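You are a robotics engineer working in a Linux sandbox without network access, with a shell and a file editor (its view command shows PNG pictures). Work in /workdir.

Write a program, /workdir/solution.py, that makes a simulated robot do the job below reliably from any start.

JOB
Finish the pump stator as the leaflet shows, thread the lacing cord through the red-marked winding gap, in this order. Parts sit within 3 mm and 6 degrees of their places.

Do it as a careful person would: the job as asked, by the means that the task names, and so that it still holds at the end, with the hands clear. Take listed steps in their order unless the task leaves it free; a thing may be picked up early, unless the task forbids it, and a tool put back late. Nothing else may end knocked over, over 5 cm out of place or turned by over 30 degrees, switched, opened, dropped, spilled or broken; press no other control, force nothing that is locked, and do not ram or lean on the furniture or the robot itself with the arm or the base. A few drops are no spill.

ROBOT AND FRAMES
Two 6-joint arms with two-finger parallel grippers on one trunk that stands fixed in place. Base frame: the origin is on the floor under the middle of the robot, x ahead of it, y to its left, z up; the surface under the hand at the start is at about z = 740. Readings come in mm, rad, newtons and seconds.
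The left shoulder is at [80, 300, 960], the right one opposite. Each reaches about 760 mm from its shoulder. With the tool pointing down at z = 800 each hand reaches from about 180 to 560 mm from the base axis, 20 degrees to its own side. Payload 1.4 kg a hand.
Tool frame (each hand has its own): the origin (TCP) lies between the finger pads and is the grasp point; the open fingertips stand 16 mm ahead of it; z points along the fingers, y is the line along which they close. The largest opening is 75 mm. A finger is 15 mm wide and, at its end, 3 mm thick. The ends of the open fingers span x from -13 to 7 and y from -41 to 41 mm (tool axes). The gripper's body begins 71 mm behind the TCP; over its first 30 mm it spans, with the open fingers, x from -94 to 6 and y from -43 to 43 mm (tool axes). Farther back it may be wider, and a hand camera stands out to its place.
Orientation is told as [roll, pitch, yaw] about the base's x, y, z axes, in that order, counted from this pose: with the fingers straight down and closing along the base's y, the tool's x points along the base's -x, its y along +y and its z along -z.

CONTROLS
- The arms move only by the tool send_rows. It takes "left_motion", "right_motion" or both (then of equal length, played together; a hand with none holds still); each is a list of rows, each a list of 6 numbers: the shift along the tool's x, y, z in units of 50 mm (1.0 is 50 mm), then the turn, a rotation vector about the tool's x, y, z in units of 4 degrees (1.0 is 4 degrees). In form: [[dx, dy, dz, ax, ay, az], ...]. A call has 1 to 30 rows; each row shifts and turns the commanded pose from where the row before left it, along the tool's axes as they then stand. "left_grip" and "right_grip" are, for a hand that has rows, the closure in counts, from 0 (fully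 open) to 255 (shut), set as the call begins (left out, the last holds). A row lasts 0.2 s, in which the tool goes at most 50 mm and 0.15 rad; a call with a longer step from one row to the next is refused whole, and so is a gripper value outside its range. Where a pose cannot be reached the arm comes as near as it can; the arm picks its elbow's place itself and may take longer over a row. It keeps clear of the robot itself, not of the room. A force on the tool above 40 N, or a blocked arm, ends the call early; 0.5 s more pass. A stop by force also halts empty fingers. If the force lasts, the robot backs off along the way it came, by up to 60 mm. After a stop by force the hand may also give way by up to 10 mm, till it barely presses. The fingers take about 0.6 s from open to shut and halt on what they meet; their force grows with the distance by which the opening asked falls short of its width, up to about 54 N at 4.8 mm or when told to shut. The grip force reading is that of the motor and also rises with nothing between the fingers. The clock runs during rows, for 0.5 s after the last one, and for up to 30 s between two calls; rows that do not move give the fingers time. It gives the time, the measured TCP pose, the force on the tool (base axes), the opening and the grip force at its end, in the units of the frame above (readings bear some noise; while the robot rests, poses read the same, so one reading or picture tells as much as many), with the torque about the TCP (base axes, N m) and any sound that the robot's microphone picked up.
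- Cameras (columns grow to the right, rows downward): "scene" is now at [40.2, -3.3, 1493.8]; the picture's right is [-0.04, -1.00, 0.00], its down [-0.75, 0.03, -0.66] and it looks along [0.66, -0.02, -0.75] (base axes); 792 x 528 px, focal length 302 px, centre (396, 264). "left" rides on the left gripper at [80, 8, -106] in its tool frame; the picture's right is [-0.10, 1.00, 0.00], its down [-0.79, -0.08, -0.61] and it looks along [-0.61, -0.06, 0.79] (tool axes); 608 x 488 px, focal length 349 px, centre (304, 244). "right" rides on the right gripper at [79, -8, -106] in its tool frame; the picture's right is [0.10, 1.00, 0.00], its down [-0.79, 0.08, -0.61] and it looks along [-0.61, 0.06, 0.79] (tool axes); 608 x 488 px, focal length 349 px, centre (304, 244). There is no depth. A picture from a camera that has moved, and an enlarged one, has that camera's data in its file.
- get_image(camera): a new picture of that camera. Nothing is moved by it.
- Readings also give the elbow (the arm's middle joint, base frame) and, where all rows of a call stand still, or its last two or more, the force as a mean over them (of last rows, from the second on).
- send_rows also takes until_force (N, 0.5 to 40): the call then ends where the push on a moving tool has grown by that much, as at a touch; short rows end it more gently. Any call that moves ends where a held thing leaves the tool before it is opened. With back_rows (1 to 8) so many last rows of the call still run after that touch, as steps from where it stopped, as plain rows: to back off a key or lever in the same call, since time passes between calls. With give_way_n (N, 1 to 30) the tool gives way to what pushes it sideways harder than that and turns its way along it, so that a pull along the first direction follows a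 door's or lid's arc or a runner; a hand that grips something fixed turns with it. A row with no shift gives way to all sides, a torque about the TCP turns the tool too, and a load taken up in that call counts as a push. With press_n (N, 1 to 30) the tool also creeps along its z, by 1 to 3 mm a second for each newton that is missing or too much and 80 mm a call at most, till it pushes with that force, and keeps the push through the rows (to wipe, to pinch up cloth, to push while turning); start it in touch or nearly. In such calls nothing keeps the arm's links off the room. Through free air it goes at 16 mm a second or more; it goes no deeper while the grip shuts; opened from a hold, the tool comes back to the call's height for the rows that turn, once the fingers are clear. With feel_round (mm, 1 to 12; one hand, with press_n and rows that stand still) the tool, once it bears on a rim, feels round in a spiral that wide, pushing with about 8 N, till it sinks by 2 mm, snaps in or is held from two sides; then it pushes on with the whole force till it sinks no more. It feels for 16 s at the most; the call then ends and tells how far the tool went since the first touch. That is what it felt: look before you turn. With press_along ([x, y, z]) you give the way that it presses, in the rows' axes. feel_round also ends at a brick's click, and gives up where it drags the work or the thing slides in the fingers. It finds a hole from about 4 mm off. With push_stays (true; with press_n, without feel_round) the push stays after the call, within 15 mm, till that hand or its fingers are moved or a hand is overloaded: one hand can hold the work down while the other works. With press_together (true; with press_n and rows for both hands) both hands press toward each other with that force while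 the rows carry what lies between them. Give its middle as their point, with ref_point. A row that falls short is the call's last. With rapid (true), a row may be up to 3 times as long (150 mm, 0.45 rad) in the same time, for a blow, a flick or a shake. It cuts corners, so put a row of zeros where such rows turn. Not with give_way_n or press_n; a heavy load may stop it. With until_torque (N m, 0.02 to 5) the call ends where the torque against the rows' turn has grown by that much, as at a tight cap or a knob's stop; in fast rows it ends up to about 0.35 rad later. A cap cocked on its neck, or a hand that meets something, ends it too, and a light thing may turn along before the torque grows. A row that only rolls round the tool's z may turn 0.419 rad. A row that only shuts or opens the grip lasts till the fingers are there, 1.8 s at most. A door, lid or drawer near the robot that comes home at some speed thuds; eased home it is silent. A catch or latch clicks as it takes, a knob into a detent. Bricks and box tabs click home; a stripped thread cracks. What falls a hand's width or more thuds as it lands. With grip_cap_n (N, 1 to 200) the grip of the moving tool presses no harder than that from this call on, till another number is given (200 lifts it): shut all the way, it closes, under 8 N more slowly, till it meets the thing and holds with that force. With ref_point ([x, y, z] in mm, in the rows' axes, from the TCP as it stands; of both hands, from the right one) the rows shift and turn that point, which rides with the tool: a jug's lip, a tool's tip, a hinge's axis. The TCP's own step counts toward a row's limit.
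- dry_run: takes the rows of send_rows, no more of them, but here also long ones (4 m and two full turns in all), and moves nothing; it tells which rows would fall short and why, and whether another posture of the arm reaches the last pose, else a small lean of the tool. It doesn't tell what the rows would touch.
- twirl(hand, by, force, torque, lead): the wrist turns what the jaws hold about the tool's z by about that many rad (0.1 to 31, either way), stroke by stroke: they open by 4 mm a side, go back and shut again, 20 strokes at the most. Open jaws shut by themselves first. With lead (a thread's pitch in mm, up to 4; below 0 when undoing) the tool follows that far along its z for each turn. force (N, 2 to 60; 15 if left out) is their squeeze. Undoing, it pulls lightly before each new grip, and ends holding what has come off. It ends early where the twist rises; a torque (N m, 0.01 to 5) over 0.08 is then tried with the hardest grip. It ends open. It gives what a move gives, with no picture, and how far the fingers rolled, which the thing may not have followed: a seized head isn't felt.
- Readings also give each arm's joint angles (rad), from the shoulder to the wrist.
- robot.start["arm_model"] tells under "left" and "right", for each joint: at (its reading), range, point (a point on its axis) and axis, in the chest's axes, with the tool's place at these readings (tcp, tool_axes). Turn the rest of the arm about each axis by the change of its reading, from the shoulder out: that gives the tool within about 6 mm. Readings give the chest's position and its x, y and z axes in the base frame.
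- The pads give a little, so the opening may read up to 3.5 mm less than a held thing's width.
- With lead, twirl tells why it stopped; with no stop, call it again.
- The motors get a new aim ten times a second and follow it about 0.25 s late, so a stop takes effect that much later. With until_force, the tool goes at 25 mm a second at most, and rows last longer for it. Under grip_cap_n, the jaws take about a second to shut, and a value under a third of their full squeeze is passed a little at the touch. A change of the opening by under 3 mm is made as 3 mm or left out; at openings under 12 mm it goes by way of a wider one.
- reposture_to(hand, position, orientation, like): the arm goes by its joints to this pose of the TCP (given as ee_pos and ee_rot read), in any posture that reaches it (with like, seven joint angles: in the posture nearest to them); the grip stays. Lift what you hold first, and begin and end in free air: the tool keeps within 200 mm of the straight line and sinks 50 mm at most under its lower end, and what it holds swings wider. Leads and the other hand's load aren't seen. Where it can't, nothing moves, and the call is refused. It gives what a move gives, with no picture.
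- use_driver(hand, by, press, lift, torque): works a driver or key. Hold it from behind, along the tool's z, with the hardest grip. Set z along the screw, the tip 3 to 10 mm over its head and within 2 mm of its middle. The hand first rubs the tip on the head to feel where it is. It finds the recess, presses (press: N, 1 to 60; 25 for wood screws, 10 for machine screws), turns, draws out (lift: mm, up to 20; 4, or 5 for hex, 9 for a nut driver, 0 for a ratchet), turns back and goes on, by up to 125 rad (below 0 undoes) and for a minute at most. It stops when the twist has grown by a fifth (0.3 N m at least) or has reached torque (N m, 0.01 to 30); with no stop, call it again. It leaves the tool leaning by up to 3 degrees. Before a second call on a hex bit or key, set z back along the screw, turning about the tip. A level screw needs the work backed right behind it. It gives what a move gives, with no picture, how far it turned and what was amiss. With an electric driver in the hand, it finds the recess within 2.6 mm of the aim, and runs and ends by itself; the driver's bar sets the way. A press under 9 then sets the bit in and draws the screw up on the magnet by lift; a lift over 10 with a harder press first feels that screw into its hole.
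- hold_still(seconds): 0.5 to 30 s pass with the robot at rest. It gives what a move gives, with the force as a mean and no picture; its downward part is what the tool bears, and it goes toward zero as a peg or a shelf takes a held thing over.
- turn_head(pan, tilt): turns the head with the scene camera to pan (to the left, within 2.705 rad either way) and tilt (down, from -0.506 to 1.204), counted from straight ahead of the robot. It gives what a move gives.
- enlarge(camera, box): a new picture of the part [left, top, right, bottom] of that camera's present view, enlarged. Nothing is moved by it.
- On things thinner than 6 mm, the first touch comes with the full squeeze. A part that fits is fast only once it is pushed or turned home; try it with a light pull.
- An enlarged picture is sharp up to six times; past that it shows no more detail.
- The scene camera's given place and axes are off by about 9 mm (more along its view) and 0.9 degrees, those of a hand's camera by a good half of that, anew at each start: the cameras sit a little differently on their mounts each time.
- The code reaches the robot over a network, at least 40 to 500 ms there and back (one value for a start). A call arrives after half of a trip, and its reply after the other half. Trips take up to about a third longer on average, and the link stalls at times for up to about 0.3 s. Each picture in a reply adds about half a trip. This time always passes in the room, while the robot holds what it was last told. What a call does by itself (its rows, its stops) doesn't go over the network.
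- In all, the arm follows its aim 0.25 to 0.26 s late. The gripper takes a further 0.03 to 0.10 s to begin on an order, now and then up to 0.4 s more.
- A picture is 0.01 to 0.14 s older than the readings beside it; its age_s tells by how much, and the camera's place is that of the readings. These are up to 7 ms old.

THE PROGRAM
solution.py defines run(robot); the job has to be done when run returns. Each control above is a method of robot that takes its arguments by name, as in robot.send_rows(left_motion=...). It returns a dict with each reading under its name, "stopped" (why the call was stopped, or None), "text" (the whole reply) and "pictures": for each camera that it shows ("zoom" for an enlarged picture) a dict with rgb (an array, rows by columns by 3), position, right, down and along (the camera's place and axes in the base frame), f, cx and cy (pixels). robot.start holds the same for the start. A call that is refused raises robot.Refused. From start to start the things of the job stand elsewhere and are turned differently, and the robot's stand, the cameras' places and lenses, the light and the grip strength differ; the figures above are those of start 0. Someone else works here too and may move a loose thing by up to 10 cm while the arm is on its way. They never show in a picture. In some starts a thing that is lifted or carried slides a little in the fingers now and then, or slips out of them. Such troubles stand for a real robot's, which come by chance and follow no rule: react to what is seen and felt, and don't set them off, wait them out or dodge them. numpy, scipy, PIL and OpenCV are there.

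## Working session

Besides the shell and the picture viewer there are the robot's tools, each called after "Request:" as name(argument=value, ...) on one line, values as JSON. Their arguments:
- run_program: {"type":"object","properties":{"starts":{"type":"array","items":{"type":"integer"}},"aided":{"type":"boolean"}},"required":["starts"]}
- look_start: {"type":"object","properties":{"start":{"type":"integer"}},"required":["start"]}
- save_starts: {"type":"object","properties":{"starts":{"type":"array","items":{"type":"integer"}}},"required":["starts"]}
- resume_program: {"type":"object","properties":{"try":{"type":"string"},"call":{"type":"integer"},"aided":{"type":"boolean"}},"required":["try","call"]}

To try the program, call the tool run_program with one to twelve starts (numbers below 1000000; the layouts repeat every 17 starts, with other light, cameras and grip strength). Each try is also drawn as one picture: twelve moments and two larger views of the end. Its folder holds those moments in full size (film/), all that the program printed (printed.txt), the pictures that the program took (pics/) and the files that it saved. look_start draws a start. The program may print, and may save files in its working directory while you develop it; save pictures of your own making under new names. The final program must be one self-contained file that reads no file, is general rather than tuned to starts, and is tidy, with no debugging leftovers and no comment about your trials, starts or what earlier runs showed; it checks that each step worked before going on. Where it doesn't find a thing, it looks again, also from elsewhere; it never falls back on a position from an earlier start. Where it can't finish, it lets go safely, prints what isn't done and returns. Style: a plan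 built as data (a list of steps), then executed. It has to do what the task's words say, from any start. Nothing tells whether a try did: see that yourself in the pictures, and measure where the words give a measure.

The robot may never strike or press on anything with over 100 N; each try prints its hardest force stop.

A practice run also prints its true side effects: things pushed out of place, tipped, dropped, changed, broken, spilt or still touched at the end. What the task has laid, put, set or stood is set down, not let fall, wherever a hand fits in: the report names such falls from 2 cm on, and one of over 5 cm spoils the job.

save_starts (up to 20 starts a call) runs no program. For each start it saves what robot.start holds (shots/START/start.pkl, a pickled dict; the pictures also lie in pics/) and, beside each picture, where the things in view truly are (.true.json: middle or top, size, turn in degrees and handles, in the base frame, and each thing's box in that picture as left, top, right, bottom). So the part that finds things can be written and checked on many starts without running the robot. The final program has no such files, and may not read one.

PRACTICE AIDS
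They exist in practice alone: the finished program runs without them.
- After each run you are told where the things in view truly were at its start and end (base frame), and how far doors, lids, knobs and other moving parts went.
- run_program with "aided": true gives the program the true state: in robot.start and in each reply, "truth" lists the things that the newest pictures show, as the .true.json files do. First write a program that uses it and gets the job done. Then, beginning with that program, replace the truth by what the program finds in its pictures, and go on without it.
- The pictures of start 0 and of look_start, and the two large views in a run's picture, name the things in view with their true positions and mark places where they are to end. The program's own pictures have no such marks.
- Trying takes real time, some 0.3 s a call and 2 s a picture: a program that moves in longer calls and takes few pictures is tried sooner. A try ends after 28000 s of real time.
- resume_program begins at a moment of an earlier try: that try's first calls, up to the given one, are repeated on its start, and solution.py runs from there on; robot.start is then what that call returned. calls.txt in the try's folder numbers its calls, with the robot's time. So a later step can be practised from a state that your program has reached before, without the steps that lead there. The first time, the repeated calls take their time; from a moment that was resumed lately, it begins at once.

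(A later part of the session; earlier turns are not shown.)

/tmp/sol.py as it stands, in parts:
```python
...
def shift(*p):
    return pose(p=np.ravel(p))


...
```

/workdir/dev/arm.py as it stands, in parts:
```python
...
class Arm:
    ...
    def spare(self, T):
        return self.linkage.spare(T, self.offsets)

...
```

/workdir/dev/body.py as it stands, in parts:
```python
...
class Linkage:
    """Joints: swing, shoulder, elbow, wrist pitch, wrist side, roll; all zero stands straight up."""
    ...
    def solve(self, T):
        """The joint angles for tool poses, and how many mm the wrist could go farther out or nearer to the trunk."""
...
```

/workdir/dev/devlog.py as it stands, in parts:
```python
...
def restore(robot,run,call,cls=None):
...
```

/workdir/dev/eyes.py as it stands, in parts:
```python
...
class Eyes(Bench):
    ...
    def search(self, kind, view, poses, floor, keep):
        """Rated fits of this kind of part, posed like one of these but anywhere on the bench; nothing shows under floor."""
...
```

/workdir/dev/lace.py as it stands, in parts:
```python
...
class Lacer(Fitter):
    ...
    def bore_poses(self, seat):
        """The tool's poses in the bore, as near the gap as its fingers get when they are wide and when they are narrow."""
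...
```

```bash
cd /workdir/dev; cat hands.py work.py
```

```text
from grips import *

# ---------------------------------------------------------------- taking hold of parts


class Hands(Planner):
    DRIFT = np.diag(spread(0.8, 0.4) ** 2)
    SNUG = np.r_[1.2, 0.4, 1.2, np.radians([1, 2, 1])]
    SLID = np.r_[5, 0.4, 5, np.radians([1.5, 10, 1.5])]
    # A hoisted bodkin comes down here with its tail along x, so that the slack of its cord can't fall across it.
    LANDING = station(Stator.GAP + 8, 175, BENCH) @ turn(Z, -28)

    def settle(self, arm, goal, tolerance, tries=5):
        """Bring the tool to the goal by its readings, but no deeper than what it bears on."""
        moving = arm.glide(goal)
        for _ in range(tries):
            miss = twist_to(arm.tool, goal)[:3]
            log("  settle", miss, arm.force)
            miss[2] *= miss[2] > 0 or arm.force[2] < 3.5
            if not moving or np.linalg.norm(miss * (1, 1, 0.7)) < tolerance:
                break
            moving = arm.glide(shift(0.8 * miss) @ arm.aim)

    def lead(self, arm, carried, goal, way, step, force=3.5, steer=0.6):
        """Advance a pose that rides on the tool along this way to the goal; False if it bears on something first."""
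        lag = max(arm.lag @ way, 0)
        for _ in range(30):
            here = arm.tool @ carried
            miss = twist_to(here, goal)
            ahead = miss[:3] @ way
            log("  lead", ahead, miss[:3] - ahead * way, "lag", arm.lag, arm.force)
            if ahead < 1.2:
                return True
            if -arm.force @ way > force or arm.lag @ way > lag + 12:
                break
            advance = min(ahead, max(ahead / 2, 2.5), step) * way + steer * (miss[:3] - ahead * way)
            turning = steer * miss[3:] * (np.linalg.norm(miss[3:]) > np.radians(1))
            if not arm.glide(nudged(here, np.r_[advance, turning]) @ inv(here) @ arm.aim, pause=2):
                break
        return False

    def exposed(self, part):
        """Points along a part that are not sunk in a rack, the stator or a hand."""
        points = apply(part.T, part.spine(0, part.LENGTH))
        covered = self.solid_for(None, HERE, part)(points)
        return points if covered.all() else points[~covered]

    def look_at(self, arm, part, doubt, tries, wider=None):
        """Find a part in a hand's own picture, as that arm's readings place it; a poor fit is tried again with the wider doubt."""
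        stray = np.sqrt(np.diag(doubt)[:3].max())
        view = self.screen(self.photo(arm, part.centre, part.LENGTH + 25 + 5 * stray), part)
        fit = locate(part, [view], part.T, doubt, tries)
        if fit.share < 0.7 and wider is not None:
            other = locate(part, [view], part.T, wider, 8)
            log("  wide", fit.share, "->", other.share, other.count, twist_to(part.T, other.T))
            fit = other if other.share > max(fit.share + 0.15, 0.75) else fit
        log("look", arm.name, part.NAME, fit.share, fit.count, twist_to(part.T, fit.T),
            np.sqrt(np.diag(fit.covariance))[:3] if fit.count else None, view=view, items=[(part, fit.T)])
        return fit if fit.count >= 15 else Fit(part.T)

    def lookout(self, arm, part, tool, again):
        """A posture near this hold from which the part is seen from another side."""
        near = arm.joints_for(tool @ shift(-Z * self.BACK_OFF)) + self.chance.normal(0, 0.4 * again, 6)
        unwanted = np.array([unit(part.centre - (tool @ arm.mount)[:3, 3]), part.T[:3, 2]])
        others = [arm.partner.joints] if arm.partner.held else []
        alike = 0.8 if part.racked or others else 0.4

        def cost(sights, postures):
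            return np.abs(postures - near) @ (2, 2, 1, 1, 1, 0.5) + 10 * np.maximum(np.abs(sights @ unwanted.T) - alike, 0).sum(1)

        try:
            return self.vantage(arm, self.exposed(part), part, cost, (0 if others else 15, 70), (170, 240), others)
        except Unreachable:
            return arm.joints_for(tool @ shift(-Z * self.BACK_OFF))

    def make_out(self, arm, part, hold, doubt, opening, demands=(0.72, 0.62, 0.52, 0.45)):
        """Look at a part from one place after another till the best fit meets the demand; gives it with its sight line, or None."""
        sightings = []
        for again, demand in enumerate(demands):
            self.travel(arm, self.lookout(arm, part, part.T @ hold.T, again > 0), opening)
            fit = self.look_at(arm, part, np.diag(doubt ** 2) * (3 if again else 1), 24 if again else 8)
            sightings.append((fit, np.r_[unit(part.centre - arm.camera[:3, 3]), 0, 0, 0]))
            best = max(sightings, key=lambda sighting: sighting[0].share)
            if best[0].share > demand:
                return best
        return None

    def close_in(self, arm, part, hold, doubt):
        """Steer a hand to just short of its hold on a part, by its own pictures."""
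        sighting = self.make_out(arm, part, hold, doubt, hold.opening)
        if not sighting:
            raise Trouble(f"the {part.NAME} is not to be seen in the other hand") if arm.partner.held else Lost(part)
        fit, sight = sighting
        if part.racked and not arm.partner.held:
            family = next(family for family in self.racks if isinstance(part, family))
            self.move_rack(family, apply(fit.T, part.middle) - part.centre, part)
        part.T, doubt = fit.T, fit.covariance + 3 * self.DRIFT
        self.travel(arm, arm.joints_for(part.T @ hold.T @ shift(-Z * self.BACK_OFF)))
        # One picture leaves the distance in doubt, so that is settled from here before the fingers come near.
        fit = self.look_at(arm, part, doubt, 3, doubt + np.outer(sight, sight) * 11 ** 2)
        if fit.share > 0.7:
            part.T = nudged(part.T, sight * (twist_to(part.T, fit.T) @ sight))
        self.settle(arm, part.T @ hold.T @ shift(-Z * 14), 2.5)
        fit = self.look_at(arm, part, doubt, 3, doubt + np.outer(sight, sight) * 6 ** 2)
        if fit.share > 0.4:
            part.T = fit.T

    def grasp(self, arm, part, hold, doubt):
        """Shut the fingers on a part; the hands may still creep meanwhile, so the hold is read off afterward."""
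        self.close_in(arm, part, hold, doubt)
        offered = inv(arm.partner.tool) @ part.T
        self.settle(arm, part.T @ hold.T, 1.2)
        log("closing", bool(arm.partner.held), twist_to(HERE, inv(part.T @ hold.T) @ arm.tool))
        shut = any(arm.rest(5 if hold.force > 8 else 14, opening=0, grip_cap_n=hold.force) for _ in range(2))
        astray = twist_to(HERE, inv((arm.partner.tool @ offered if arm.partner.held else part.T) @ hold.T) @ arm.tool)
        log("closed", arm.opening, astray, arm.force)
        if not shut or not -3.5 < arm.opening - hold.width < 2 or arm.opening < min(hold.width - 2, 0.7):
            part.lost, part.misses = not (part.racked or arm.partner.held), part.misses + 1
            self.back_off(arm, hold.opening)
            raise Trouble(f"the fingers missed the {part.NAME}")
        arm.keep(part, Hold(hold.T @ nudged(HERE, astray * (1, 0, 1, 0, 1, 0)), hold.width))

    def back_off(self, arm, opening):
        arm.held = None
        arm.rest(4, opening=opening)
        arm.glide(arm.aim @ shift(-Z * (self.BACK_OFF + 10)))

    def move_rack(self, family, way, without):
        """Where one part of a rack proves to stand elsewhere, so does the rest of that rack."""
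        way = way * (1, 1, 0)
        self.racks[family] = [(middle + way, half) for middle, half in self.racks[family]]
        for part in self.standing([without]):
            if isinstance(part, family) and part.racked and not part.seated:
                part.T = shift(way) @ part.T

    def slack(self, arm, doubt):
        """The covariance of the held part's pose for this doubt in the tool's frame."""
        lever = leverage(arm.tool, (arm.tool @ arm.in_hand)[:3, 3])
        return lever @ np.diag(doubt ** 2) @ lever.T

    def fit_held(self, arm, view, may_have_slid=True):
        """Find the held part in its own hand's picture; a fit that is too poor has no covariance."""
        part, prior = arm.held, arm.tool @ arm.expected
        self.screen(view, part)
        log_held(self, arm, view, may_have_slid)
        fit = refine(part, [view], arm.tool @ arm.in_hand, self.slack(arm, self.SNUG), (8, 5, 3, 2), prior)
        if min(fit.share, fit.ends) < 0.7 and may_have_slid:
            other = locate(part, [view], prior, self.slack(arm, self.SLID), 8, 2)
            log("  wide", fit.share, fit.ends, "->", other.share, other.ends, other.count, twist_to(HERE, inv(prior) @ other.T))
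            gain = other.share - fit.share + max(other.ends - fit.ends - 0.1, 0)
            if gain > 0.25 and other.share > 0.65 and other.count > 40:
                log("SLID")
                fit = other
                arm.keep(part, Hold(inv(fit.T) @ arm.tool, arm.hold.width))
        log("held", part.NAME, fit.share, fit.ends, fit.count, twist_to(HERE, inv(prior) @ fit.T), view=view, items=[(part, fit.T)])
        if fit.share < 0.3:
            return Fit(part.T)
        arm.in_hand, part.T = inv(arm.tool) @ fit.T, fit.T
        return fit

    def inspect(self, arm):
        """See how the held part sits in the fingers."""
        arm.held.T = arm.tool @ arm.in_hand
        return self.fit_held(arm, self.photo(arm, arm.held.centre, arm.held.LENGTH + 40))

    def pick(self, chain):
        """Take a part up; where it doesn't show in the fingers, its place has to be empty."""
        (arm, hold), part = chain.links[0], chain.part
        doubt = np.r_[7, 7, 3.2, np.radians([2, 2, 2])] if part.racked else spread(3.5, 2)
        part.T = part.home = chain.start
        self.grasp(arm, part, hold, doubt)
        part.home, part.seated = part.T, False
        arm.glide(shift(Z * 40) @ arm.aim, 6)
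        if self.inspect(arm).share < (0.6 if hold.width < 2 else 0.3):
            part.T = part.home
            if self.make_out(arm, part, hold, doubt, None, (0.72,)):
                arm.held = None
                raise Trouble(f"the fingers missed the {part.NAME}")
            part.T = arm.tool @ arm.in_hand

    def hand_over(self, chain):
        (giver, given), (taker, taken) = chain.links[:2]
        part = giver.held
        self.travel(giver, giver.joints_for(self.meeting(giver, given, taken)))
        self.inspect(giver)
        if giver.hold is given:
            checkpoint(self, "meeting")
            self.grasp(taker, part, taken, spread(4, 2))
            self.back_off(giver, given.opening)
            self.inspect(taker)

    def sight_rests(self, view, trusted):
        """Make a hand camera's picture agree with the bodkin's rests, if it shows them; a trusted one tells where they are."""
        boxes = self.racks[Separator][-3:]
        origin, stray = shift(boxes[1][0]), 7 if trusted else 4
        rests = Rests([(middle - origin[:3, 3], half) for middle, half in boxes])
        view.screens = [lambda points: np.any([(np.abs(points - middle) < half - 0.3).all(1) for middle, half in self.boxes], 0)]
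        fit = locate(rests, [view], origin, np.r_[stray, stray, 3, np.radians([0.5, 0.5, 1])], 12, 5)
        log("rests", fit.share, fit.count, twist_to(origin, fit.T), view=view, items=[(rests, fit.T)])
        if fit.share < 0.55 or fit.count < 60:
            return False
        way = twist_to(origin, fit.T)[:3] * (trusted, trusted, 0)
        self.move_rack(Separator, way, None)
        view.T = shift(way) @ origin @ inv(fit.T) @ view.T
        return True

    def hovering(self, part, T):
        """The gap between a part at this pose and what it would rest on."""
        return self.gap(np.insert(apply(T, part.spots), 3, 0, 1), [part])

    def set_down(self, arm, tools):
        """Lower the held part onto the bench under the roomiest of these tool poses, and let go."""
        part = arm.held
        tools = [shift(Z * (BENCH + 15 - min(apply(T @ arm.in_hand, part.spots)[:, 2].min(), T[2, 3] - 16))) @ T for T in tools]
        tool = max(tools, key=lambda T: min(arm.spare(T), self.clearance(arm, arm.joints_for(T))))
        self.travel(arm, arm.joints_for(tool))
        self.lead(arm, HERE, shift(-Z * 25) @ tool, -Z, 4)
        part.T, part.lost = arm.tool @ arm.in_hand, True
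        self.back_off(arm, arm.hold.opening)

    def put_away(self, arm):
        """Lay the held part on a free spot of the bench; one that bears on something is let go where it is."""
        if self.hovering(arm.held, arm.tool @ arm.in_hand) > 1:
            spots = itertools.product((-140, -180, -220), (0, 60, -60, 120, -120), (0, 40, -40))
            self.set_down(arm, [shift(x, y, 0) @ tool_axes(heading, 35) for x, y, heading in spots])
        else:
            self.back_off(arm, arm.hold.opening)

    def refit_lying(self, part, view, T, camera, doubt):
        """Fit a lying part, which another camera saw at T, trying all resting poses that look the same from there."""
        centre, axis = apply(T, part.middle), T[:3, 2]
        sight = unit(centre - camera[:3, 3])
        hinge = unit(np.cross(sight, axis))
        poses = [shift(centre + sight * depth) @ headed(turn(hinge, angle)[:3, :3] @ axis) @ inv(headed(axis)) @ shift(-centre) @ T
                 for depth in np.arange(-15, 16, 3.0) for angle in range(-32, 33, 4)]
        covariance = np.diag(doubt ** 2)
        covariance[:3, :3] += np.outer(sight, sight) * 6 ** 2
        covariance[3:, 3:] += np.outer(hinge, hinge) * np.radians(10) ** 2
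        lever = leverage(shift(centre), T[:3, 3])
        resting = [each for each in poses if abs(self.hovering(part, each)) < 1.9]
        return best_fit(part, [view], resting, 2.5 * doubt[0], T, lever @ covariance @ lever.T)

    def weigh(self, part, view, guesses, camera, doubt, demand):
        """The best of these rated poses, which that camera gave, after a fit to another picture that meets the demand."""
        fits = [(merit, self.refit_lying(part, view, T, camera, doubt)) for merit, T in guesses]
        rated = [(merit + fit.merit + part.favour(view, fit.T), fit.T) for merit, fit in fits if fit.share > 0.35 and fit.count > 20]
        rated = sorted(rated, key=lambda guess: -guess[0])[:4]
        log("study", [(round(m, 2), round(f.merit, 2), round(f.share, 2), apply(f.T, part.middle).round(1), f.T[2, :3].round(2)) for m, f in fits],
            view=view, items=[(part, rated[0][1])] if rated else [])
        if not rated or max(fit.share for _, fit in fits) < demand:
            raise Lost(part)
        return rated

    def study(self, part, camera, strayed):
        """Find out from two sides how a lying part lies; that camera has told roughly where. One that has strayed must show clearly."""
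        arm = self.nearest(part.centre)
        guesses = [(0, part.T @ S) for S in part.LOOKALIKES]
        for elevations, first in (((65, 85), True), ((25, 40), False)):
            def cost(sights, postures):
                return np.abs(postures - arm.joints).max(1) + 5 * np.abs(sights @ part.T[:3, 2])
< truncated lines 261-329 >
...frame @ tool_axes(heading, lean) @ shift(1 - Gripper.FRONT, 0, -Gripper.TIP) for lean in (tilt, 0))
                stroke = np.array([shift(Z * height) @ tool for height in (45, 0, 20)]
                                  + [shift(stop - frame[:3, 3]) @ upright for stop in self.trail(part, 2 * k)])
                if arm.spare(stroke).min() > 12 and all(self.room_at(arm, T, 1.4 * opening, part) > 0.5 for T in stroke):
                    log("tow", opening, k, arm.name, tool[:3, 2], tool[:3, 1], frame[:3, 3])
                    return arm, opening, stroke
        raise Trouble(f"no finger reaches the {part.NAME}")

    def hoist(self, part):
        """Pinch the cord of a part that no grip fits round, and carry the part into the open by it."""
        part.misses = 0
        arm, opening, (above, astride, *onward) = self.hoisting(part)
        self.travel(arm, arm.joints_for(above), opening)
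        self.settle(arm, shift(Z * 25) @ astride, 2)
        self.lead(arm, HERE, shift(-Z * 8) @ astride, -Z, 4)
        log("astride", view=self.photo(arm, arm.tool[:3, 3], 140))
        arm.rest(14, opening=0, grip_cap_n=5)
        log("pinched", arm.opening, view=self.photo(arm, arm.tool[:3, 3], 140))
        part.T, part.lost = shift(apply(self.LANDING, X * part.LENGTH / 2) - part.centre) @ part.T, True
        for tool in onward:
            if not arm.glide(tool, 5):
                break
            log("towed", arm.opening, view=self.photo(arm, arm.tool[:3, 3] - Z * 40, 240))
        arm.rest(4, opening=opening)
        arm.glide(shift(Z * 50) @ arm.aim)
from hands import *

# ---------------------------------------------------------------- putting parts in


class Fitter(Hands):
    def post(self, arm, tools, points, part, stay=True):
        """Send the other hand's camera to where it sees these points from the side while the arm's tool takes these poses."""
        watcher = arm.partner
        own = unit(points.mean(0) - (tools[0] @ arm.mount)[:3, 3])
        near = watcher.joints + self.chance.normal(0, 0.5 * (not stay), 6)

        def cost(sights, postures):
            return np.abs(postures - near).max(1) + 10 * np.maximum(np.abs(sights @ own) - 0.5, 0)

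        others = [arm.joints_for(tool) for tool in tools] + [arm.joints]
        try:
            self.travel(watcher, self.vantage(watcher, points, part, cost, (15, 60), (220, 320), others, stay), insist=False)
        except Unreachable:
            self.park(watcher)
        else:
            if not watcher.trimmed:
                self.sight_stator(self.photo(watcher, Z * 25, 200), 12)

    def watch(self, arm, point, span, part):
        """A picture of a part from an arm's camera that the stator has set right, or None."""
        local = apply(inv(arm.camera), point)
        if not (arm.trimmed and local[2] < 510 and (np.abs(local[:2]) < local[2] * arm.lens[1] / arm.lens[0] / 2).all()):
            return None
        view = self.photo(arm, point, span)
        self.sight_stator(view)
        return self.screen(view, part)

    def measure(self, arm, seat, span=125):
        """Set the held part's pose right by pictures of it with the stator."""
        part = arm.held
        part.T = arm.tool @ arm.in_hand
        point = (part.centre + seat.over(seat.T, seat.STROKE)[:3, 3]) / 2
        own = self.photo(arm, point, span)
        placed = self.sight_stator(own, 4 if arm.trimmed else 16)
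        part.T = arm.tool @ arm.in_hand
        lever, snug = leverage(HERE, part.T[:3, 3]), self.slack(arm, self.SNUG)
        placed = self.DRIFT * (2 if arm.trimmed else 12) if placed is None else 4 * lever @ placed @ lever.T + self.DRIFT / 4
        view = seat.watched and self.watch(arm.partner, point, span, part)
        held = self.fit_held(arm, own, not view or locate(part, [view], part.T, placed + 4 * snug).share < 0.7).covariance
        if view:
            self.compare(arm, view, placed, 4 * (snug if held is None else held), seat.offset(part.T)[0] > seat.STROKE + 8)

    def compare(self, arm, view, placed, held, in_the_open):
        """Correct the hand's place and the part's place in it, with these covariances, by the other hand's picture."""
        part = arm.held
        fit, slack = locate(part, [view], part.T, placed + held, 3), self.slack(arm, self.SLID)
        if fit.share < 0.75 and in_the_open:
            other = locate(part, [view], part.T, placed + slack, 12)
            log("  wide", fit.share, fit.merit, "->", other.share, other.merit, twist_to(part.T, other.T))
            if other.share > 0.8 and other.merit > fit.merit + 0.2:
                fit, held = other, slack
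        miss = twist_to(part.T, fit.T)
        log("watched", fit.share, fit.count, miss, view=view, items=[(part, fit.T)])
        if fit.share > 0.6 and fit.count >= 20:
            arm.trim(nudged(part.T, placed @ np.linalg.solve(placed + held, miss)) @ inv(part.T))
            arm.in_hand, part.T = inv(arm.tool) @ fit.T, fit.T
            if held is slack and (np.array(apart(arm.expected, arm.in_hand)) > (3, 5)).any():
                log("SLID by watcher")
                arm.keep(part, Hold(inv(arm.in_hand), arm.hold.width))

    def enter(self, arm, seat, chain):
        """Line the held part up with the seat's mouth and lead it in; True if the pictures show it inside."""
        def lead(lift):
            self.lead(arm, arm.in_hand, seat.over(chain.way, lift), -seat.out, 3, seat.FORCE)

        self.measure(arm, seat)
        lead(seat.STROKE + 4)
        for _ in range(6):
            self.measure(arm, seat)
            lift, miss = seat.offset(arm.held.T)
            log("AT", lift - seat.STROKE, miss)
            if np.linalg.norm(miss) < seat.PLAY:
                break
            arm.glide(shift(-0.8 * miss) @ seat.over(arm.aim, max(seat.STROKE + 5 - lift, 0)))
        checkpoint(self, "mouth")
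        depth, arm.expected = min(seat.ENTRY, seat.STROKE - chain.lift), arm.in_hand
        lead(seat.STROKE - depth)
        self.measure(arm, seat)
        lift, miss = seat.offset(arm.held.T)
        log("ENTRY", lift < seat.STROKE - depth / 2 and np.linalg.norm(miss) < seat.ASTRAY, lift - seat.STROKE, miss)
        if lift > seat.STROKE - depth / 2 or np.linalg.norm(miss) > seat.ASTRAY:
            return False
        self.lead(arm, arm.in_hand, seat.over(chain.way, chain.lift), -seat.out, 7, seat.FORCE + 2.5, 0.2)
        checkpoint(self, "release")
        self.measure(arm, seat)
        seat.released = max(seat.offset(arm.held.T)[0], 0)
        log("RELEASE", seat.released < min(seat.STROKE - 0.7 * depth, seat.DROP + 4), seat.offset(arm.held.T))
        return seat.released < min(seat.STROKE - 0.7 * depth, seat.DROP + 4)

    def insert(self, chain, seat):
        """Put the held part into its seat and let go; False if it has slid so that it needs another hold."""
        arm, hold = chain.links[0]
        part = arm.held
        tools = [seat.over(chain.way, lift) @ hold.T for lift in (seat.STROKE, chain.lift, seat.STROKE + self.APPROACH)]
        self.travel(arm, arm.joints_for(tools[-1]))
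        points = np.vstack([apply(seat.over(chain.way, seat.STROKE + 4), part.spine(0, part.LENGTH * 0.6)),
                            apply(seat.T, part.spine(*part.SHOWN))])
        checkpoint(self, "approach")
        for attempt in range(6):
            seat.watched = attempt >= seat.ALONE or self.inspect(arm).ends < 0.7
            if seat.watched:
                self.post(arm, tools, points, part, attempt % 2 == 0)
            self.measure(arm, seat, 200)
            if arm.hold is not hold:
                return False
            self.lead(arm, arm.in_hand, seat.over(chain.way, seat.STROKE + self.HOVER), -seat.out, 14, 8)
            seat.part, seat.arm, part.seated = part, arm, True
            if self.enter(arm, seat, chain):
                arm.let_go(5)
                arm.glide(seat.over(arm.aim, seat.RETREAT), 6)
                return True
            part.seated, seat.released = False, np.inf
            arm.glide(seat.over(arm.aim, seat.STROKE + 25 - min(seat.offset(part.T)[0], seat.STROKE - seat.ENTRY)), 5)
            arm.keep(part, arm.hold)
        raise Trouble(f"the {part.NAME} would not go in")

    def look_across(self, arm, seat):
        """Take a camera to where it sees a seat across the bore."""
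        way = apply(turn(Z, self.chance.uniform(-25, 25)), unit(seat.T[:3, 3] * (1, 1, 0)))
        points = apply(seat.T, seat.part.spine(*seat.part.SHOWN))
        with contextlib.suppress(Unreachable):
            self.travel(arm, self.vantage(arm, points, seat.part, lambda sights, _: -sights @ way, (25, 50), (170, 260),
                                          [arm.partner.joints]), insist=False)
            self.sight_stator(self.photo(arm, Z * 25, 200), 12)

    def examine(self, seat, lookers):
        """Find how the part has come to rest in its seat; where it doesn't show, these arms look from elsewhere in turn."""
        part = seat.part
        point = apply(seat.T, Z * np.mean(part.SHOWN))
        for looker in (None, *lookers):
            if looker:
                self.look_across(looker, seat)
            views = [self.watch(arm, point, 130, part) for arm in self.arms if looker or seat.watched or arm is seat.arm]
            T = seat.find([view for view in views if view])
            for view in filter(None, views):
                log("examine", view.arm.name, view=view, items=[(part, seat.T if T is None else T)])
            log_truth(part.NAME)
            if T is not None:
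                part.T, part.seated, part.lost = T, True, False
                return
        part.seated = False
        raise Lost(part)

    def touching(self, arm, tool, way, part, T):
        """Where the shut fingers, coming along this way toward a tool pose, first touch a part that stands at T."""
        balls, tool = arm.gripper.balls(0), shift(-way * 20) @ tool
        for _ in range(12):
            gap = min((part.distance(apply(inv(T) @ tool, balls[:, :3])) - balls[:, 3]).min(),
                      arm.gripper.distance(apply(inv(tool) @ T, part.spots), 0).min())
            if gap < 0.2:
                break
            tool = shift(way * gap) @ tool
        return tool

    def fingering(self, part, way, points, goal):
        """An arm and the two ends of a stroke of its shut fingers that pushes the part to the goal, near one of the points."""
        tools = []
        for heading, tilt, roll in itertools.product(range(0, 360, 15), range(0, 80, 8), range(-90, 91, 30)):
            axes = tool_axes(heading, tilt) @ turn(Z, roll)
            corners = apply(axes, Gripper.SHUT_TIP)
            leading = corners @ (way - Z / 2)
            tools += [shift(point - corners[leading > leading.max() - 2].mean(0)) @ axes for point in points]
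        tools, options = np.array(tools), []
        for arm in self.arms:
            spares = np.min([arm.spare(shift(by) @ tools) for by in (Z * 35 - way * 5, way * 10)], 0)
            for k in self.chance.permutation(np.flatnonzero(spares > 6))[:200]:
                if self.room_at(arm, tools[k], 0, part) > 0.5:
                    first = shift(-way * 5) @ self.touching(arm, tools[k], way, part, part.T)
                    last = self.touching(arm, tools[k], way, part, goal)
                    gap = min(self.room_at(arm, T, 0, part) for T in (shift(Z * 35) @ first, first, last))
                    spare = min(spares[k], arm.spare(last))
                    if gap > 0.5 and spare > 4:
                        cost = scarce(gap, 5, 16) + scarce(spare, 45, 60) + apart(first, tools[k])[0] / 2 + 3 * first[2, 2]
                        options.append((cost, len(options), arm, first, last))
        if not options:
            raise Trouble(f"no finger reaches the {part.NAME}")
        log("fingering", len(options), min(options)[0], min(options)[2].name, min(options)[3][:3, 1:].T, twist_to(*min(options)[3:]))
        return min(options)[2:]

    def nudge(self, seat, way, points, goal):
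        """Push a seated part along this way, near one of these points, with the shut fingertips till it would stand at the goal."""
        part = seat.part
        arm, first, last = self.fingering(part, way, points, goal)
        above = shift(Z * 35) @ first
        self.travel(arm, arm.joints_for(above), 0)
        self.post(arm, [first, last, above], self.exposed(part), part)
        for height in (35, 12, 0):
            self.settle(arm, shift(Z * height) @ first, 2.5 if height else 1.5)
            self.sight_stator(self.photo(arm, part.centre, 160), 12)
        self.lead(arm, HERE, last, way, 3, 8)
        log("nudged", twist_to(last, arm.tool), view=self.photo(arm.partner, part.centre, 100))
        arm.glide(shift(-way * 6) @ arm.aim, 3)
        arm.glide(shift(Z * 40) @ arm.aim, 6)

    def plan_for(self, seat):
        """The chain for the part in the hand, or for the handiest one; a hemmed-in part is first brought into the open."""
        holder = self.holder
        parts = [part for part in self.parts if isinstance(part, seat.kind) and (not part.seated or holder and holder.held is part)]
        for moves in range(5):
            if all(part.lost for part in parts):
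                self.find(parts[0])
            known = [part for part in parts if not part.lost]
            chain = self.chain(seat, known, holder)
            part = chain.part if chain else known[0]
            lying = not (holder or part.racked or moves == 4)
            if lying and isinstance(part, Bodkin) and (not chain or part.misses > 1):
                self.hoist(part)
            elif lying and chain and len(chain.links) > 1 and self.way_out(part) is not None:
                self.carry_out(chain, self.way_out(part))
            else:
                break
        if not chain:
            raise Trouble("no grip takes it there")
        return chain

    def place(self, seat):
        for _ in range(12):
            chain = self.plan_for(seat)
            if not chain.links[0][0].held:
                self.pick(chain)
            elif len(chain.links) > 1:
                self.hand_over(chain)
            elif self.insert(chain, seat):
                return
        raise Trouble("it keeps sliding in the fingers")

    def fit(self, seat):
        """Put a part into its seat and see that it sits right; one that was lost there is looked for there once more."""
        if seat.part and seat.part.lost and not self.holder:
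            with contextlib.suppress(Lost):
                self.examine(seat, (seat.arm, seat.arm.partner))
        for _ in range(6):
            if self.holder or not (seat.part and seat.part.seated):
                self.place(seat)
                checkpoint(self, "placed")
            self.examine(seat, (seat.arm.partner, seat.arm) * 2)
            push = seat.remedy(seat.part)
            if not push:
                return
            self.nudge(seat, *push)
        raise Trouble("it won't sit right")
```

```bash
cd /workdir; ls runs | tail -14; grep -n -i "out of reach" -r runs/*/log.txt | cut -c1-420 | head -30; grep -n "^c11[3-9]\|^c12[0-2]" runs/063_start134/log.txt | cut -c1-700 | head -40
```

```text
061_start101
062_start101
063_start0
063_start101
063_start118
063_start134
063_start18
063_start19
063_start20
063_start23
063_start27
063_start322
063_start7
063_start84
runs/017_start0/log.txt:378:  969 c309 t552 TEXT ['right hand out of reach, approached as far as the arm can: row 1 (row 1: the arm is stretched; short by 5.0 mm and 0.0 rad)'] 
runs/031_start159/log.txt:72:  133 c52 t146 TEXT ['left hand out of reach, approached as far as the arm can: row 4 (row 4: joint 4 at its end (1 is at the shoulder); short by 12.0 mm and 0.0 rad)'] 
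runs/031_start159/log.txt:83:  153 c57 t169 TEXT ["right hand out of reach, approached as far as the arm can: row 13 (row 13: the arm would meet the robot's body; short by 4.0 mm and 0.035 rad)"] 
runs/031_start159/log.txt:84:  153 c58 t169 TROUBLE the right arm was stopped: out of reach Traceback (most recent call last):
runs/031_start159/log.txt:104:arm.Trouble: the right arm was stopped: out of reach
runs/031_start160/log.txt:68:  139 c47 t149 TEXT ['left hand out of reach, approached as far as the arm can: row 7 (row 7: joint 6 at its end (1 is at the shoulder); short by 13.0 mm and 0.087 rad)'] 
runs/031_start160/log.txt:79:arm.Trouble: the left arm was stopped: out of reach
runs/050_start211/log.txt:647: 1094 c388 t689 TEXT ["right hand out of reach, approached as far as the arm can: row 14 (row 14: the arm would meet the robot's body; short by 26.0 mm and 0.087 rad)"] 
runs/050_start211/log.txt:648: 1095 c389 t689 TROUBLE the right arm was stopped: out of reach Traceback (most recent call last):
runs/050_start211/log.txt:671:arm.Trouble: the right arm was stopped: out of reach
runs/050_start211/log.txt:679: 1109 c391 t693 TEXT ["right hand out of reach, approached as far as the arm can: row 1 (row 1: the arm would meet the robot's body; short by 9.0 mm and 0.105 rad)"] 
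runs/050_start211/log.txt:680: 1110 c392 t693 TROUBLE the right arm was stopped: out of reach Traceback (most recent call last):
runs/050_start211/log.txt:703:arm.Trouble: the right arm was stopped: out of reach
runs/050_start211/log.txt:711: 1119 c394 t697 TEXT ["right hand out of reach, approached as far as the arm can: row 1 (row 1: the arm would meet the robot's body; short by 14.0 mm and 0.105 rad)"] 
runs/050_start211/log.txt:712: 1120 c395 t697 TROUBLE the right arm was stopped: out of reach Traceback (most recent call last):
runs/050_start211/log.txt:735:arm.Trouble: the right arm was stopped: out of reach
runs/053_start203/log.txt:86:  255 c64 t210 TEXT ["right hand out of reach, approached as far as the arm can: row 4 (row 4: the arm would meet the robot's body; short by 4.0 mm and 0.0 rad)"] 
runs/053_start305/log.txt:87:  255 c66 t202 TEXT ["right hand out of reach, approached as far as the arm can: row 4 (row 4: the arm would meet the robot's body; short by 4.0 mm and 0.0 rad)"] 
runs/057_start152/log.txt:105:  435 c77 t250 TEXT ["left hand out of reach, approached as far as the arm can: row 1 (row 1: the arm would meet the robot's body; short by 4.0 mm and 0.0 rad)"] 
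runs/057_start152/log.txt:108:  437 c79 t251 TEXT ["left hand out of reach, approached as far as the arm can: row 1 (row 1: the arm would meet the robot's body; short by 10.0 mm and 0.0 rad)"] 
runs/057_start84/log.txt:116:  480 c85 t304 TEXT ["left hand out of reach, approached as far as the arm can: row 2 (row 2: the arm would meet the robot's body; short by 8.0 mm and 0.0 rad)"] 
runs/057_start84/log.txt:120:  482 c87 t306 TEXT ["left hand out of reach, approached as far as the arm can: row 1 (row 1: the arm would meet the robot's body; short by 8.0 mm and 0.0 rad)"] 
runs/063_start134/log.txt:172:  578 c109 t269 TEXT ["right hand out of reach, approached as far as the arm can: row 1 (row 1: the arm can't take that pose from this posture; short by 0.0 mm and 0.07 rad)"] 
runs/063_start134/log.txt:182:  598 c116 t290 TEXT ["right hand out of reach, approached as far as the arm can: row 2 (row 2: the arm can't take that pose from this posture; short by 5.0 mm and 0.0 rad)"] 
runs/063_start134/log.txt:185:  601 c119 t294 TEXT ["right hand out of reach, approached as far as the arm can: row 1 (row 1: the arm can't take that pose from this posture; short by 5.0 mm and 0.0 rad)"] 
runs/063_start134/log.txt:219:  652 c132 t326 TEXT ["right hand out of reach, approached as far as the arm can: row 7 (row 7: the arm can't take that pose from this posture; short by 5.0 mm and 0.0 rad)"] 
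runs/063_start134/log.txt:340:  836 c224 t517 TEXT ["right hand out of reach, approached as far as the arm can: row 1 (row 1: the arm can't take that pose from this posture; short by 0.0 mm and 0.052 rad)"] 
runs/063_start134/log.txt:350:  853 c232 t536 TEXT ["right hand out of reach, approached as far as the arm can: row 1 (row 1: the arm can't take that pose from this posture; short by 8.0 mm and 0.0 rad)"] 
runs/063_start134/log.txt:386:  911 c264 t605 TEXT ["right hand out of reach, approached as far as the arm can: row 1 (row 1: the arm can't take that pose from this posture; short by 8.0 mm and 0.0 rad)"] 
runs/063_start134/log.txt:424:  968 c298 t676 TEXT ["right hand out of reach, approached as far as the arm can: row 1 (row 1: the arm can't take that pose from this posture; short by 6.0 mm and 0.0 rad)"] 
```

```bash
cd /workdir; sed -n 150,222p runs/063_start134/log.txt | cut -c1-260; sed -n 100,125p runs/063_start134/calls.txt | cut -c1-400; cat dev/devlog.py
```

```text
  546 c89 t242   settle [-0.33 -2.56 -0.81] [0.39 0.54 0.99] 
  547 c90 t243   settle [-0.58 -0.    0.52] [ 1.14  1.21 -0.11] 
  547 c90 t243   lead 10.58 [-0.29  0.29  0.52] lag [-0.85 -2.06 -0.13] [ 1.14  1.21 -0.11] 
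  548 c91 t245   lead 8.66 [-0.41  0.41 -0.28] lag [-0.38 -1.   -0.62] [-1.72 -0.71  0.6 ] 
  549 c92 t246   lead 5.91 [-0.42  0.42 -0.99] lag [-0.47 -0.56 -1.5 ] [-1.74 -1.2   0.65] 
  550 c93 t248   lead 3.21 [-0.5   0.5  -0.26] lag [-0.61 -0.05 -1.36] [-2.26 -1.2   0.58] 
  551 c94 t249   lead 0.10 [-0.35  0.35 -0.86] lag [-1.2  -0.33 -2.12] [-2.22 -1.61  0.6 ] 
  552 c95 t249 pinch [ov49]
  554 c96 t251 cord 2.40 
  554 c96 t251   lead 19.83 [ 0.32 -0.   -0.67] lag [-0.84 -0.77 -1.96] [-1.1  -0.89  0.19] 
  557 c97 t253   lead 16.49 [ 0.19  0.05 -0.51] lag [-0.43 -0.25 -1.89] [-1.99 -0.94  1.39] 
  559 c98 t254   lead 13.76 [-0.26  0.15  0.22] lag [ 0.06  0.72 -0.93] [-2.25 -1.49  0.39] 
  561 c99 t256   lead 8.44 [ 0.36 -0.1  -0.55] lag [-0.3  -0.33 -1.97] [-3.49 -1.97  0.37] 
  563 c100 t257   lead 5.34 [-0.06 -0.04  0.22] lag [ 0.03  0.26 -1.18] [-2.65 -1.22  0.73] 
  565 c101 t258   lead 3.31 [ 0.43 -0.56  0.28] lag [ 0.89  0.17 -0.87] [-4.08 -2.49  1.82] 
  567 c102 t260   lead 3.13 [ 0.43 -0.55  0.25] lag [ 2.58  1.49 -0.18] [-4.89 -3.25  2.31] 
  569 c103 t261   lead 3.04 [ 0.67 -0.79  0.25] lag [4.59 2.61 0.58] [-5.17 -3.54  2.33] 
  571 c104 t263   lead 2.99 [ 0.78 -0.66 -0.24] lag [6.55 4.02 0.8 ] [-6.06 -4.31  2.73] 
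  573 c105 t264   lead 2.73 [ 0.76 -0.72 -0.09] lag [8.25 5.18 1.46] [-7.25 -5.66  5.34] 
  575 c106 t266   lead 2.67 [ 0.69 -0.65 -0.08] lag [10.06  6.53  2.14] [-7.59 -5.12  4.94] 
  576 c107 t267   lead 2.45 [ 0.75 -0.72 -0.06] lag [11.84  7.7   2.86] [-9.55 -7.18  6.7 ] 
  576 c108 t267 pushed [ov50]
  578 c109 t269 TEXT ["right hand out of reach, approached as far as the arm can: row 1 (row 1: the arm can't take that pose from this posture; short by 0.0 mm and 0.07 rad)"] 
  581 c111 t272 route [0, 1] 2.37 14 25 
  583 c112 t276 route [0, 69, 1] 2.88 9.88 25 
  588 c114 t281 stator right 0.60 213 [-0.11 -1.    0.72  0.2   0.08  0.11] [ov51]
  589 c115 t281 stator right 0.61 221 [ 0.    0.02  0.01  0.04  0.   -0.03] [ov52]
  595 c115 t281 SEATED 0.80 61 [   5.01    1.81   -3.7     0.      1.89 -179.98] 
  595 c115 t281 examine right [ov53]
  595 c115 t281 TRUTH lbo a-133.1 r42.4 z1 t0 y-137 
  595 c115 t281 bite 17.90 
  595 c115 t281 CHECKPOINT 115 pushed 
  598 c116 t290 TEXT ["right hand out of reach, approached as far as the arm can: row 2 (row 2: the arm can't take that pose from this posture; short by 5.0 mm and 0.0 rad)"] 
  599 c117 t292   settle [  4.7   10.34 -17.13] [ 1.46 -0.34  7.15] 
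  600 c118 t293   settle [ 10.68   5.24 -19.14] [-4.43 -3.32  6.63] 
  601 c119 t294 TEXT ["right hand out of reach, approached as far as the arm can: row 1 (row 1: the arm can't take that pose from this posture; short by 5.0 mm and 0.0 rad)"] 
  601 c119 t294   settle [ 10.88   5.24 -19.03] [-4.3 -2.7  6.3] 
  605 c120 t294   stator wide 0.17 59 -> 0.24 84 [ 5.39 -4.66  2.   -0.13 -0.01  0.04] 
  605 c120 t294 stator right 0.17 59 [-1.52  0.83  0.31  0.01  0.    0.05] [ov54]
  605 c120 t294   lead 42.80 [ 3.19 -2.45  0.26] lag [ 14.47  13.54 -19.15] [-4.3 -2.7  6.3] 
  612 c123 t302 astride [ 4.33 -0.01 -5.44  0.4  -0.79 -0.14] [1.92 0.58 0.29] [ov55]
  614 c125 t304 closed 0.00 [ 2.77 -0.91 -5.65  0.16 -0.38  0.02] [-2.7  -2.44 -0.39] [ov56]
  619 c127 t310 route [0, 1] 0.71 11.65 25 
  624 c129 t312 stator right 0.73 201 [ 0.   -1.79  0.47 -0.   -0.03  0.01] [ov57]
  626 c130 t312 stator right 0.74 203 [ 0.03  0.07  0.02  0.05 -0.02  0.02] [ov58]
  637 c130 t312 SEATED 0.74 50 [   4.98  -12.21    0.67    0.02  -35.6  -176.44] 
  637 c130 t312 examine right [ov59]
  637 c130 t312 TRUTH lbo a-135.9 r44.6 z1 t0 y-112 
  650 c131 t312 TROUBLE no finger reaches the lacing bodkin Traceback (most recent call last):
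  File "/workdir/dev/job.py", line 65, in attempt
    return step.action(self, *step.arguments)
           ~~~~~~~~~~~^^^^^^^^^^^^^^^^^^^^^^^
  File "/workdir/dev/lace.py", line 128, in draw_out
    self.change_ends(seat)
    ~~~~~~~~~~~~~~~~^^^^^^
  File "/workdir/dev/lace.py", line 97, in change_ends
    self.look_over(seat, wide)
    ~~~~~~~~~~~~~~^^^^^^^^^^^^
  File "/workdir/dev/lace.py", line 60, in look_over
    self.nudge(seat, *push)
    ~~~~~~~~~~^^^^^^^^^^^^^
  File "/workdir/dev/work.py", line 189, in nudge
    arm, first, last = self.fingering(part, way, points, goal)
                       ~~~~~~~~~~~~~~^^^^^^^^^^^^^^^^^^^^^^^^^
  File "/workdir/dev/work.py", line 182, in fingering
    raise Trouble(f"no finger reaches the {part.NAME}")
arm.Trouble: no finger reaches the lacing bodkin
 [ov60]
  650 c131 t312 CHECKPOINT 131 trouble 
  652 c132 t326 TEXT ["right hand out of reach, approached as far as the arm can: row 7 (row 7: the arm can't take that pose from this posture; short by 5.0 mm and 0.0 rad)"] 
  653 c132 t326 bore 26 [(27.0), (29.0)] 10.55 
  656 c132 t326 vantage left 1.00 1 [-183.14  182.38  186.51] 
  657 c132 t326 route [0, 1] 1.87 14 25 
100 257.0 s send_rows
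101 258.4 s send_rows
102 259.8 s send_rows
103 261.3 s send_rows
104 262.7 s send_rows
105 264.1 s send_rows
106 265.6 s send_rows
107 267.1 s send_rows
108 267.4 s enlarge
109 269.2 s send_rows
110 270.4 s send_rows
111 272.2 s send_rows
112 276.2 s send_rows
113 280.7 s send_rows
114 281.0 s enlarge
115 282.7 s enlarge
116 289.6 s send_rows
117 291.8 s send_rows
118 293.4 s send_rows
119 294.4 s send_rows
120 294.7 s enlarge
121 298.7 s send_rows
122 302.3 s send_rows
123 302.6 s enlarge
124 304.5 s send_rows
125 304.8 s enlarge
"""development logging: log() prints to log.txt and keeps overlays"""
import builtins,time,os,pickle,cv2,numpy as np
import vision
np.set_printoptions(precision=2,suppress=True,linewidth=200)
T0=time.time(); N=[0]; STATE={'calls':0}
def fmt(a):
    if isinstance(a,(float,np.floating)): return f'{a:.2f}'
    if isinstance(a,np.ndarray) and a.shape==(6,) and STATE.get('deg',True): return str(np.r_[a[:3],np.degrees(a[3:])])
    return str(a).replace('np.float64','').replace('np.float32','').replace('array','')
def overlay(view,items):
    im=view.rgb.copy()
    for shape,T in items:
        e=vision.seen_edges(shape,T,view)
        if len(e)==0: continue
        e=vision.moved(T,e); px,n,_=vision.image_edges(view,e); off,st=vision.seek_edges(view,e,2.5)
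        for p,o,s in zip(px,off,st):
            cv2.circle(im,(int(round(p[0])),int(round(p[1]))),1,(0,255,0) if s>0.2 and abs(o)<1.2 else (255,0,255),-1)
    return im[::-1,::-1] if view.size[0]<700 else im
def log(*a,view=None,items=()):
    tag=''
    if view is not None and not STATE.get('offline'):
        os.makedirs('ov',exist_ok=True); N[0]+=1; tag=f'[ov{N[0]}]'
        cv2.imwrite(f'ov/{N[0]:03d}.jpg',overlay(view,items)[:,:,::-1])
        if not STATE.get('light'): pickle.dump(dict(png=cv2.imencode('.png',view.rgb)[1],f=view.f,centre=view.centre,T=view.T,items=[(type(s).__name__,T) for s,T in items]),open(f'ov/{N[0]:03d}.pkl','wb'))
    line=f"{time.time()-T0:5.0f} c{STATE.get('calls',0)} t{STATE.get('time',0):.0f} "+' '.join(fmt(x) for x in a)+' '+tag
    if STATE.get('offline'): print(line)
    else:
        with open('log.txt','a') as f: f.write(line+'\n')
builtins.log=log
class Spy:
    """counts calls, keeps the truth"""
    def __init__(s,robot):
        s.r=robot; s.start=robot.start; s.Refused=robot.Refused; s.truth=robot.start.get('truth')
        log('wall clock',time.time())
    def __getattr__(s,name):
        def call(**k):
            if time.time()-T0>STATE.get('limit',1e9) or os.path.exists('STOP') or os.path.exists('/workdir/dev/STOP'): raise RuntimeError('time limit')
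            r=getattr(s.r,name)(**k); STATE['calls']=STATE.get('calls',0)+1
            if 'time' in r: STATE['time']=r['time']
            if r.get('truth'): s.truth=STATE['truth']=r['truth']
            if r.get('stopped'): log('STOPPED',r['stopped'])
            snd=[l for l in r.get('text','').split('\n') if 'sound' in l or 'heard' in l or 'short' in l]
            if snd: log('TEXT',snd)
            return r
        return call
import copy
def checkpoint(b,tag=''):
    """save the program's state beside the number of calls made"""
    if STATE.get('offline'): return
    holders=[b]+b.arms; robot=b.robot
    for h in holders: h.robot=None
    try:
        os.makedirs('cp',exist_ok=True); pickle.dump(b,open(f"cp/{STATE['calls']}.pkl",'wb'))
    finally:
        for h in holders: h.robot=robot
    log('CHECKPOINT',STATE['calls'],tag)
builtins.checkpoint=checkpoint
def restore(robot,run,call,cls=None):
    b=pickle.load(open(f'/workdir/runs/{run}/cp/{call}.pkl','rb')); STATE['calls']=call
    if cls: b.__class__=cls
    for h in [b]+b.arms: h.robot=robot
    for a in b.arms:
        if not hasattr(a,'untrimmed'): a.untrimmed=None
        if not hasattr(a,'expected'): a.expected=a.in_hand
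    if isinstance(b.racks,list):
        import shapes; r=b.racks; b.racks={shapes.Sleeve:r[:3],shapes.Separator:r[3:6]+r[12:],shapes.Wedge:r[6:12]}
    for p in b.parts: p.__dict__={**type(p)(p.T).__dict__,**p.__dict__}
    for st in getattr(b,'steps',[]):
        for a in st.arguments:
            if type(a).__name__=='Gap': a.__dict__.update(type(a)().__dict__)
    return b
def load(run,k):
    d=pickle.load(open(f'/workdir/runs/{run}/ov/{k:03d}.pkl','rb'))
    rgb=cv2.imdecode(d['png'],1); T=d['T']
    v=vision.View(dict(rgb=rgb,f=d['f'],cx=d['centre'][0]+.5,cy=d['centre'][1]+.5,right=T[:3,0],down=T[:3,1],along=T[:3,2],position=T[:3,3]))
    v.items=d['items']; return v

LAY=[(600,50),(550,50),(550,0),(600,0),(550,100),(500,150),(550,-50),(600,-50)]
SOF={0:0,1:1,4:1,5:1,9:1,13:1,15:1,2:2,3:3,8:3,14:3,6:4,12:4,7:5,16:5,10:6,11:7}
def log_truth(name):
    if STATE.get('offline'): return
    S=np.r_[LAY[SOF[int(os.getcwd().split('start')[-1].split('_')[0])%17]],840]-5
    out=[]
    for t in STATE.get('truth',[]) if isinstance(STATE.get('truth',[]),list) else STATE['truth']['things']:
        kind=t['name'].split()[-1]
        if kind in('wedge','separator','sleeve','bodkin') and (name=='ALL' or kind==name.split()[-1]):
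            c=np.array(t['centre'])-S; r=np.hypot(*c[:2])
            if r<100: out.append(f"{t['name'][:1]}{kind[:2]} a{np.degrees(np.arctan2(c[1],c[0])):.1f} r{r:.1f} z{c[2]:.0f} t{t['tilt']} y{t['yaw']:.0f}")
            elif kind=='bodkin' or t['tilt']>8: out.append(f"{t['name']} {c} t{t['tilt']} y{t['yaw']:.0f}")
    log('TRUTH',' | '.join(out))
builtins.log_truth=log_truth

def log_held(b,arm,view,may):
    """keep what fit_held needs, for tests"""
    if STATE.get('offline') or not STATE.get('held'): return
    holders=[b]+b.arms; robot=b.robot; kept={k:getattr(b,k) for k in ('stances','meetings','finger_gaps')}
    for h in holders: h.robot=None
    for k in kept: setattr(b,k,{})
    try:
        os.makedirs('held',exist_ok=True)
        pickle.dump(dict(job=b,arm=arm,may=may,png=cv2.imencode('.png',view.rgb)[1],f=view.f,centre=view.centre,T=view.T,ov=N[0]+1,caller=__import__('sys')._getframe(2).f_code.co_name),open(f"held/{STATE['calls']:04d}.pkl",'wb'))
    finally:
        for h in holders: h.robot=robot
        for k in kept: setattr(b,k,kept[k])
builtins.log_held=log_held
```

```bash
cd /workdir/dev; cat > /tmp/t.py <<'E'
import devlog; devlog.STATE['offline']=1
from job import *
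import os
print(sorted(os.listdir('/workdir/runs/063_start134/cp')))
for c in (86,115,131):
    b=devlog.restore(None,'063_start134',c,Job)
    a=b.arms[1]
    print(c,'read',np.degrees(a.read),'told-read',np.degrees(a.told-a.read),'lag',a.lag,'spare',a.spare(a.tool), 'off',np.degrees(a.offsets))
b=devlog.restore(None,'063_start134',115,Job); a=b.arms[1]
seat=b.steps[19].arguments[0]
wide,narrow=b.bore_poses(seat)
for T in (shift(Z*55+seat.out*40)@wide,shift(Z*52+seat.out*22)@wide,shift(Z*3)@wide@shift(-Z*18),wide,narrow):
    j,r=a.linkage.solve(T); print(np.degrees(j-a.offsets),r,a.spare(T))
print(np.degrees(Linkage.LOW),np.degrees(Linkage.HIGH))
E
./py /tmp/t.py; sed -n 335,352p ../runs/063_start134/log.txt | cut -c1-200; grep -h "  lead" ../runs/05[02]*/log.txt ../runs/063*/log.txt | python3 -c "
import sys,re,numpy as np
L=[]
for l in sys.stdin:
    m=re.search(r'lag \[([^\]]*)\]',l); L.append(np.linalg.norm([float(x) for x in m.group(1).split()]))
L=np.array(L); print(len(L),np.histogram(L,[0,3,6,9,12,14,16,20,40])[0])"
```

```text
['0.pkl', '115.pkl', '131.pkl', '162.pkl', '189.pkl', '19.pkl', '229.pkl', '261.pkl', '29.pkl', '295.pkl', '327.pkl', '33.pkl', '364.pkl', '38.pkl', '392.pkl', '4.pkl', '462.pkl', '52.pkl', '525.pkl', '588.pkl', '6.pkl', '67.pkl', '80.pkl', '84.pkl', '86.pkl']
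86 read [ 28.9   29.25 104.18  -4.99 -14.46  -6.34] told-read [-0.36 -0.57  0.57 -0.25 -0.35 -0.2 ] lag [-0.16 -2.7   2.12] spare 112.4988186690786 off [ 0.36  0.1   0.29 -3.36  1.76 -1.67]
115 read [31.85 56.75 25.08 78.65 -7.74 -9.48] told-read [ -0.06  -7.93  15.41 -10.93   0.09  -0.01] lag [-4.16 -3.62 -0.13] spare 12.634780480532584 off [ 0.36 -0.04  0.33 -3.35  1.83 -1.61]
131 read [31.74 52.49 34.7  74.36 -7.58 -9.27] told-read [ 0.14 -3.21  4.65 -5.47  0.23 -0.1 ] lag [6.06 4.56 9.08] spare 24.000963644956414 off [ 0.39 -0.04  0.39 -3.41  1.85 -1.57]
    0 c115 t0 bore 26 [(27.0), (29.0)] 10.00 
[31.87 49.28 39.35 68.89 -7.36 -9.37] 30.61654382860314 30.61654382860314
[32.3  56.05 27.62 73.81 -7.17 -8.99] 15.270840750048364 15.270840750048364
[32.62 61.42 24.92 71.13 -7.03 -8.7 ] 12.467417110899362 12.467417110899362
[32.79 65.04 22.28 70.13 -6.96 -8.54] 10.004180255442918 10.004180255442918
[32.75 63.98 24.34 69.14 -6.98 -8.58] 11.903169829105252 11.903169829105252
[-143.24  -85.94    0.    -73.91  -87.66 -117.46] [143.24 117.46 160.43 101.41  87.66 117.46]
  830 c220 t513   lead 2.05 [ 0.26 -0.26  0.79] lag [25.47 14.93 13.67] [-6.12 -6.12  5.21] 
  831 c221 t513 pinch [ov83]
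  833 c222 t515 cord 2.10 
  833 c222 t515   lead 2.63 [-0.27  0.01  0.57] lag [29.12 11.27 13.96] [-8.09 -6.3   6.98] 
  833 c223 t515 pushed [ov84]
  836 c224 t517 TEXT ["right hand out of reach, approached as far as the arm can: row 1 (row 1: the arm can't take that pose from this posture; short by 0.0 mm and 0.052 rad)"] 
  838 c226 t520 route [0, 53, 1] 2.74 7.66 25 
  842 c228 t525 stator right 0.63 174 [-0.75  1.5   0.47  0.02 -0.06  0.27] [ov85]
  843 c229 t525 stator right 0.71 189 [ 0.06  0.02 -0.04  0.06 -0.01 -0.01] [ov86]
  848 c229 t525 SEATED 0.81 56 [   5.01   -0.77   -6.88    0.     -0.16 -179.99] 
  848 c229 t525 examine right [ov87]
  848 c229 t525 TRUTH lbo a-136.0 r38.9 z1 t0 y-136 
  848 c229 t525 bite 21.07 
  848 c229 t525 CHECKPOINT 229 pushed 
  853 c231 t535   settle [ 22.81  11.17 -19.05] [-5.2  -3.81  8.77] 
  853 c232 t536 TEXT ["right hand out of reach, approached as far as the arm can: row 1 (row 1: the arm can't take that pose from this posture; short by 8.0 mm and 0.0 rad)"] 
  853 c232 t536   settle [ 23.28  11.87 -18.9 ] [-3.3 -3.  10. ] 
  856 c233 t536   stator wide 0.19 61 -> 0.16 51 [ 4.56  3.38 -4.19 -0.08 -0.11 -0.06] 
8768 [3467 4248  642  156   64   44   73   73]
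```

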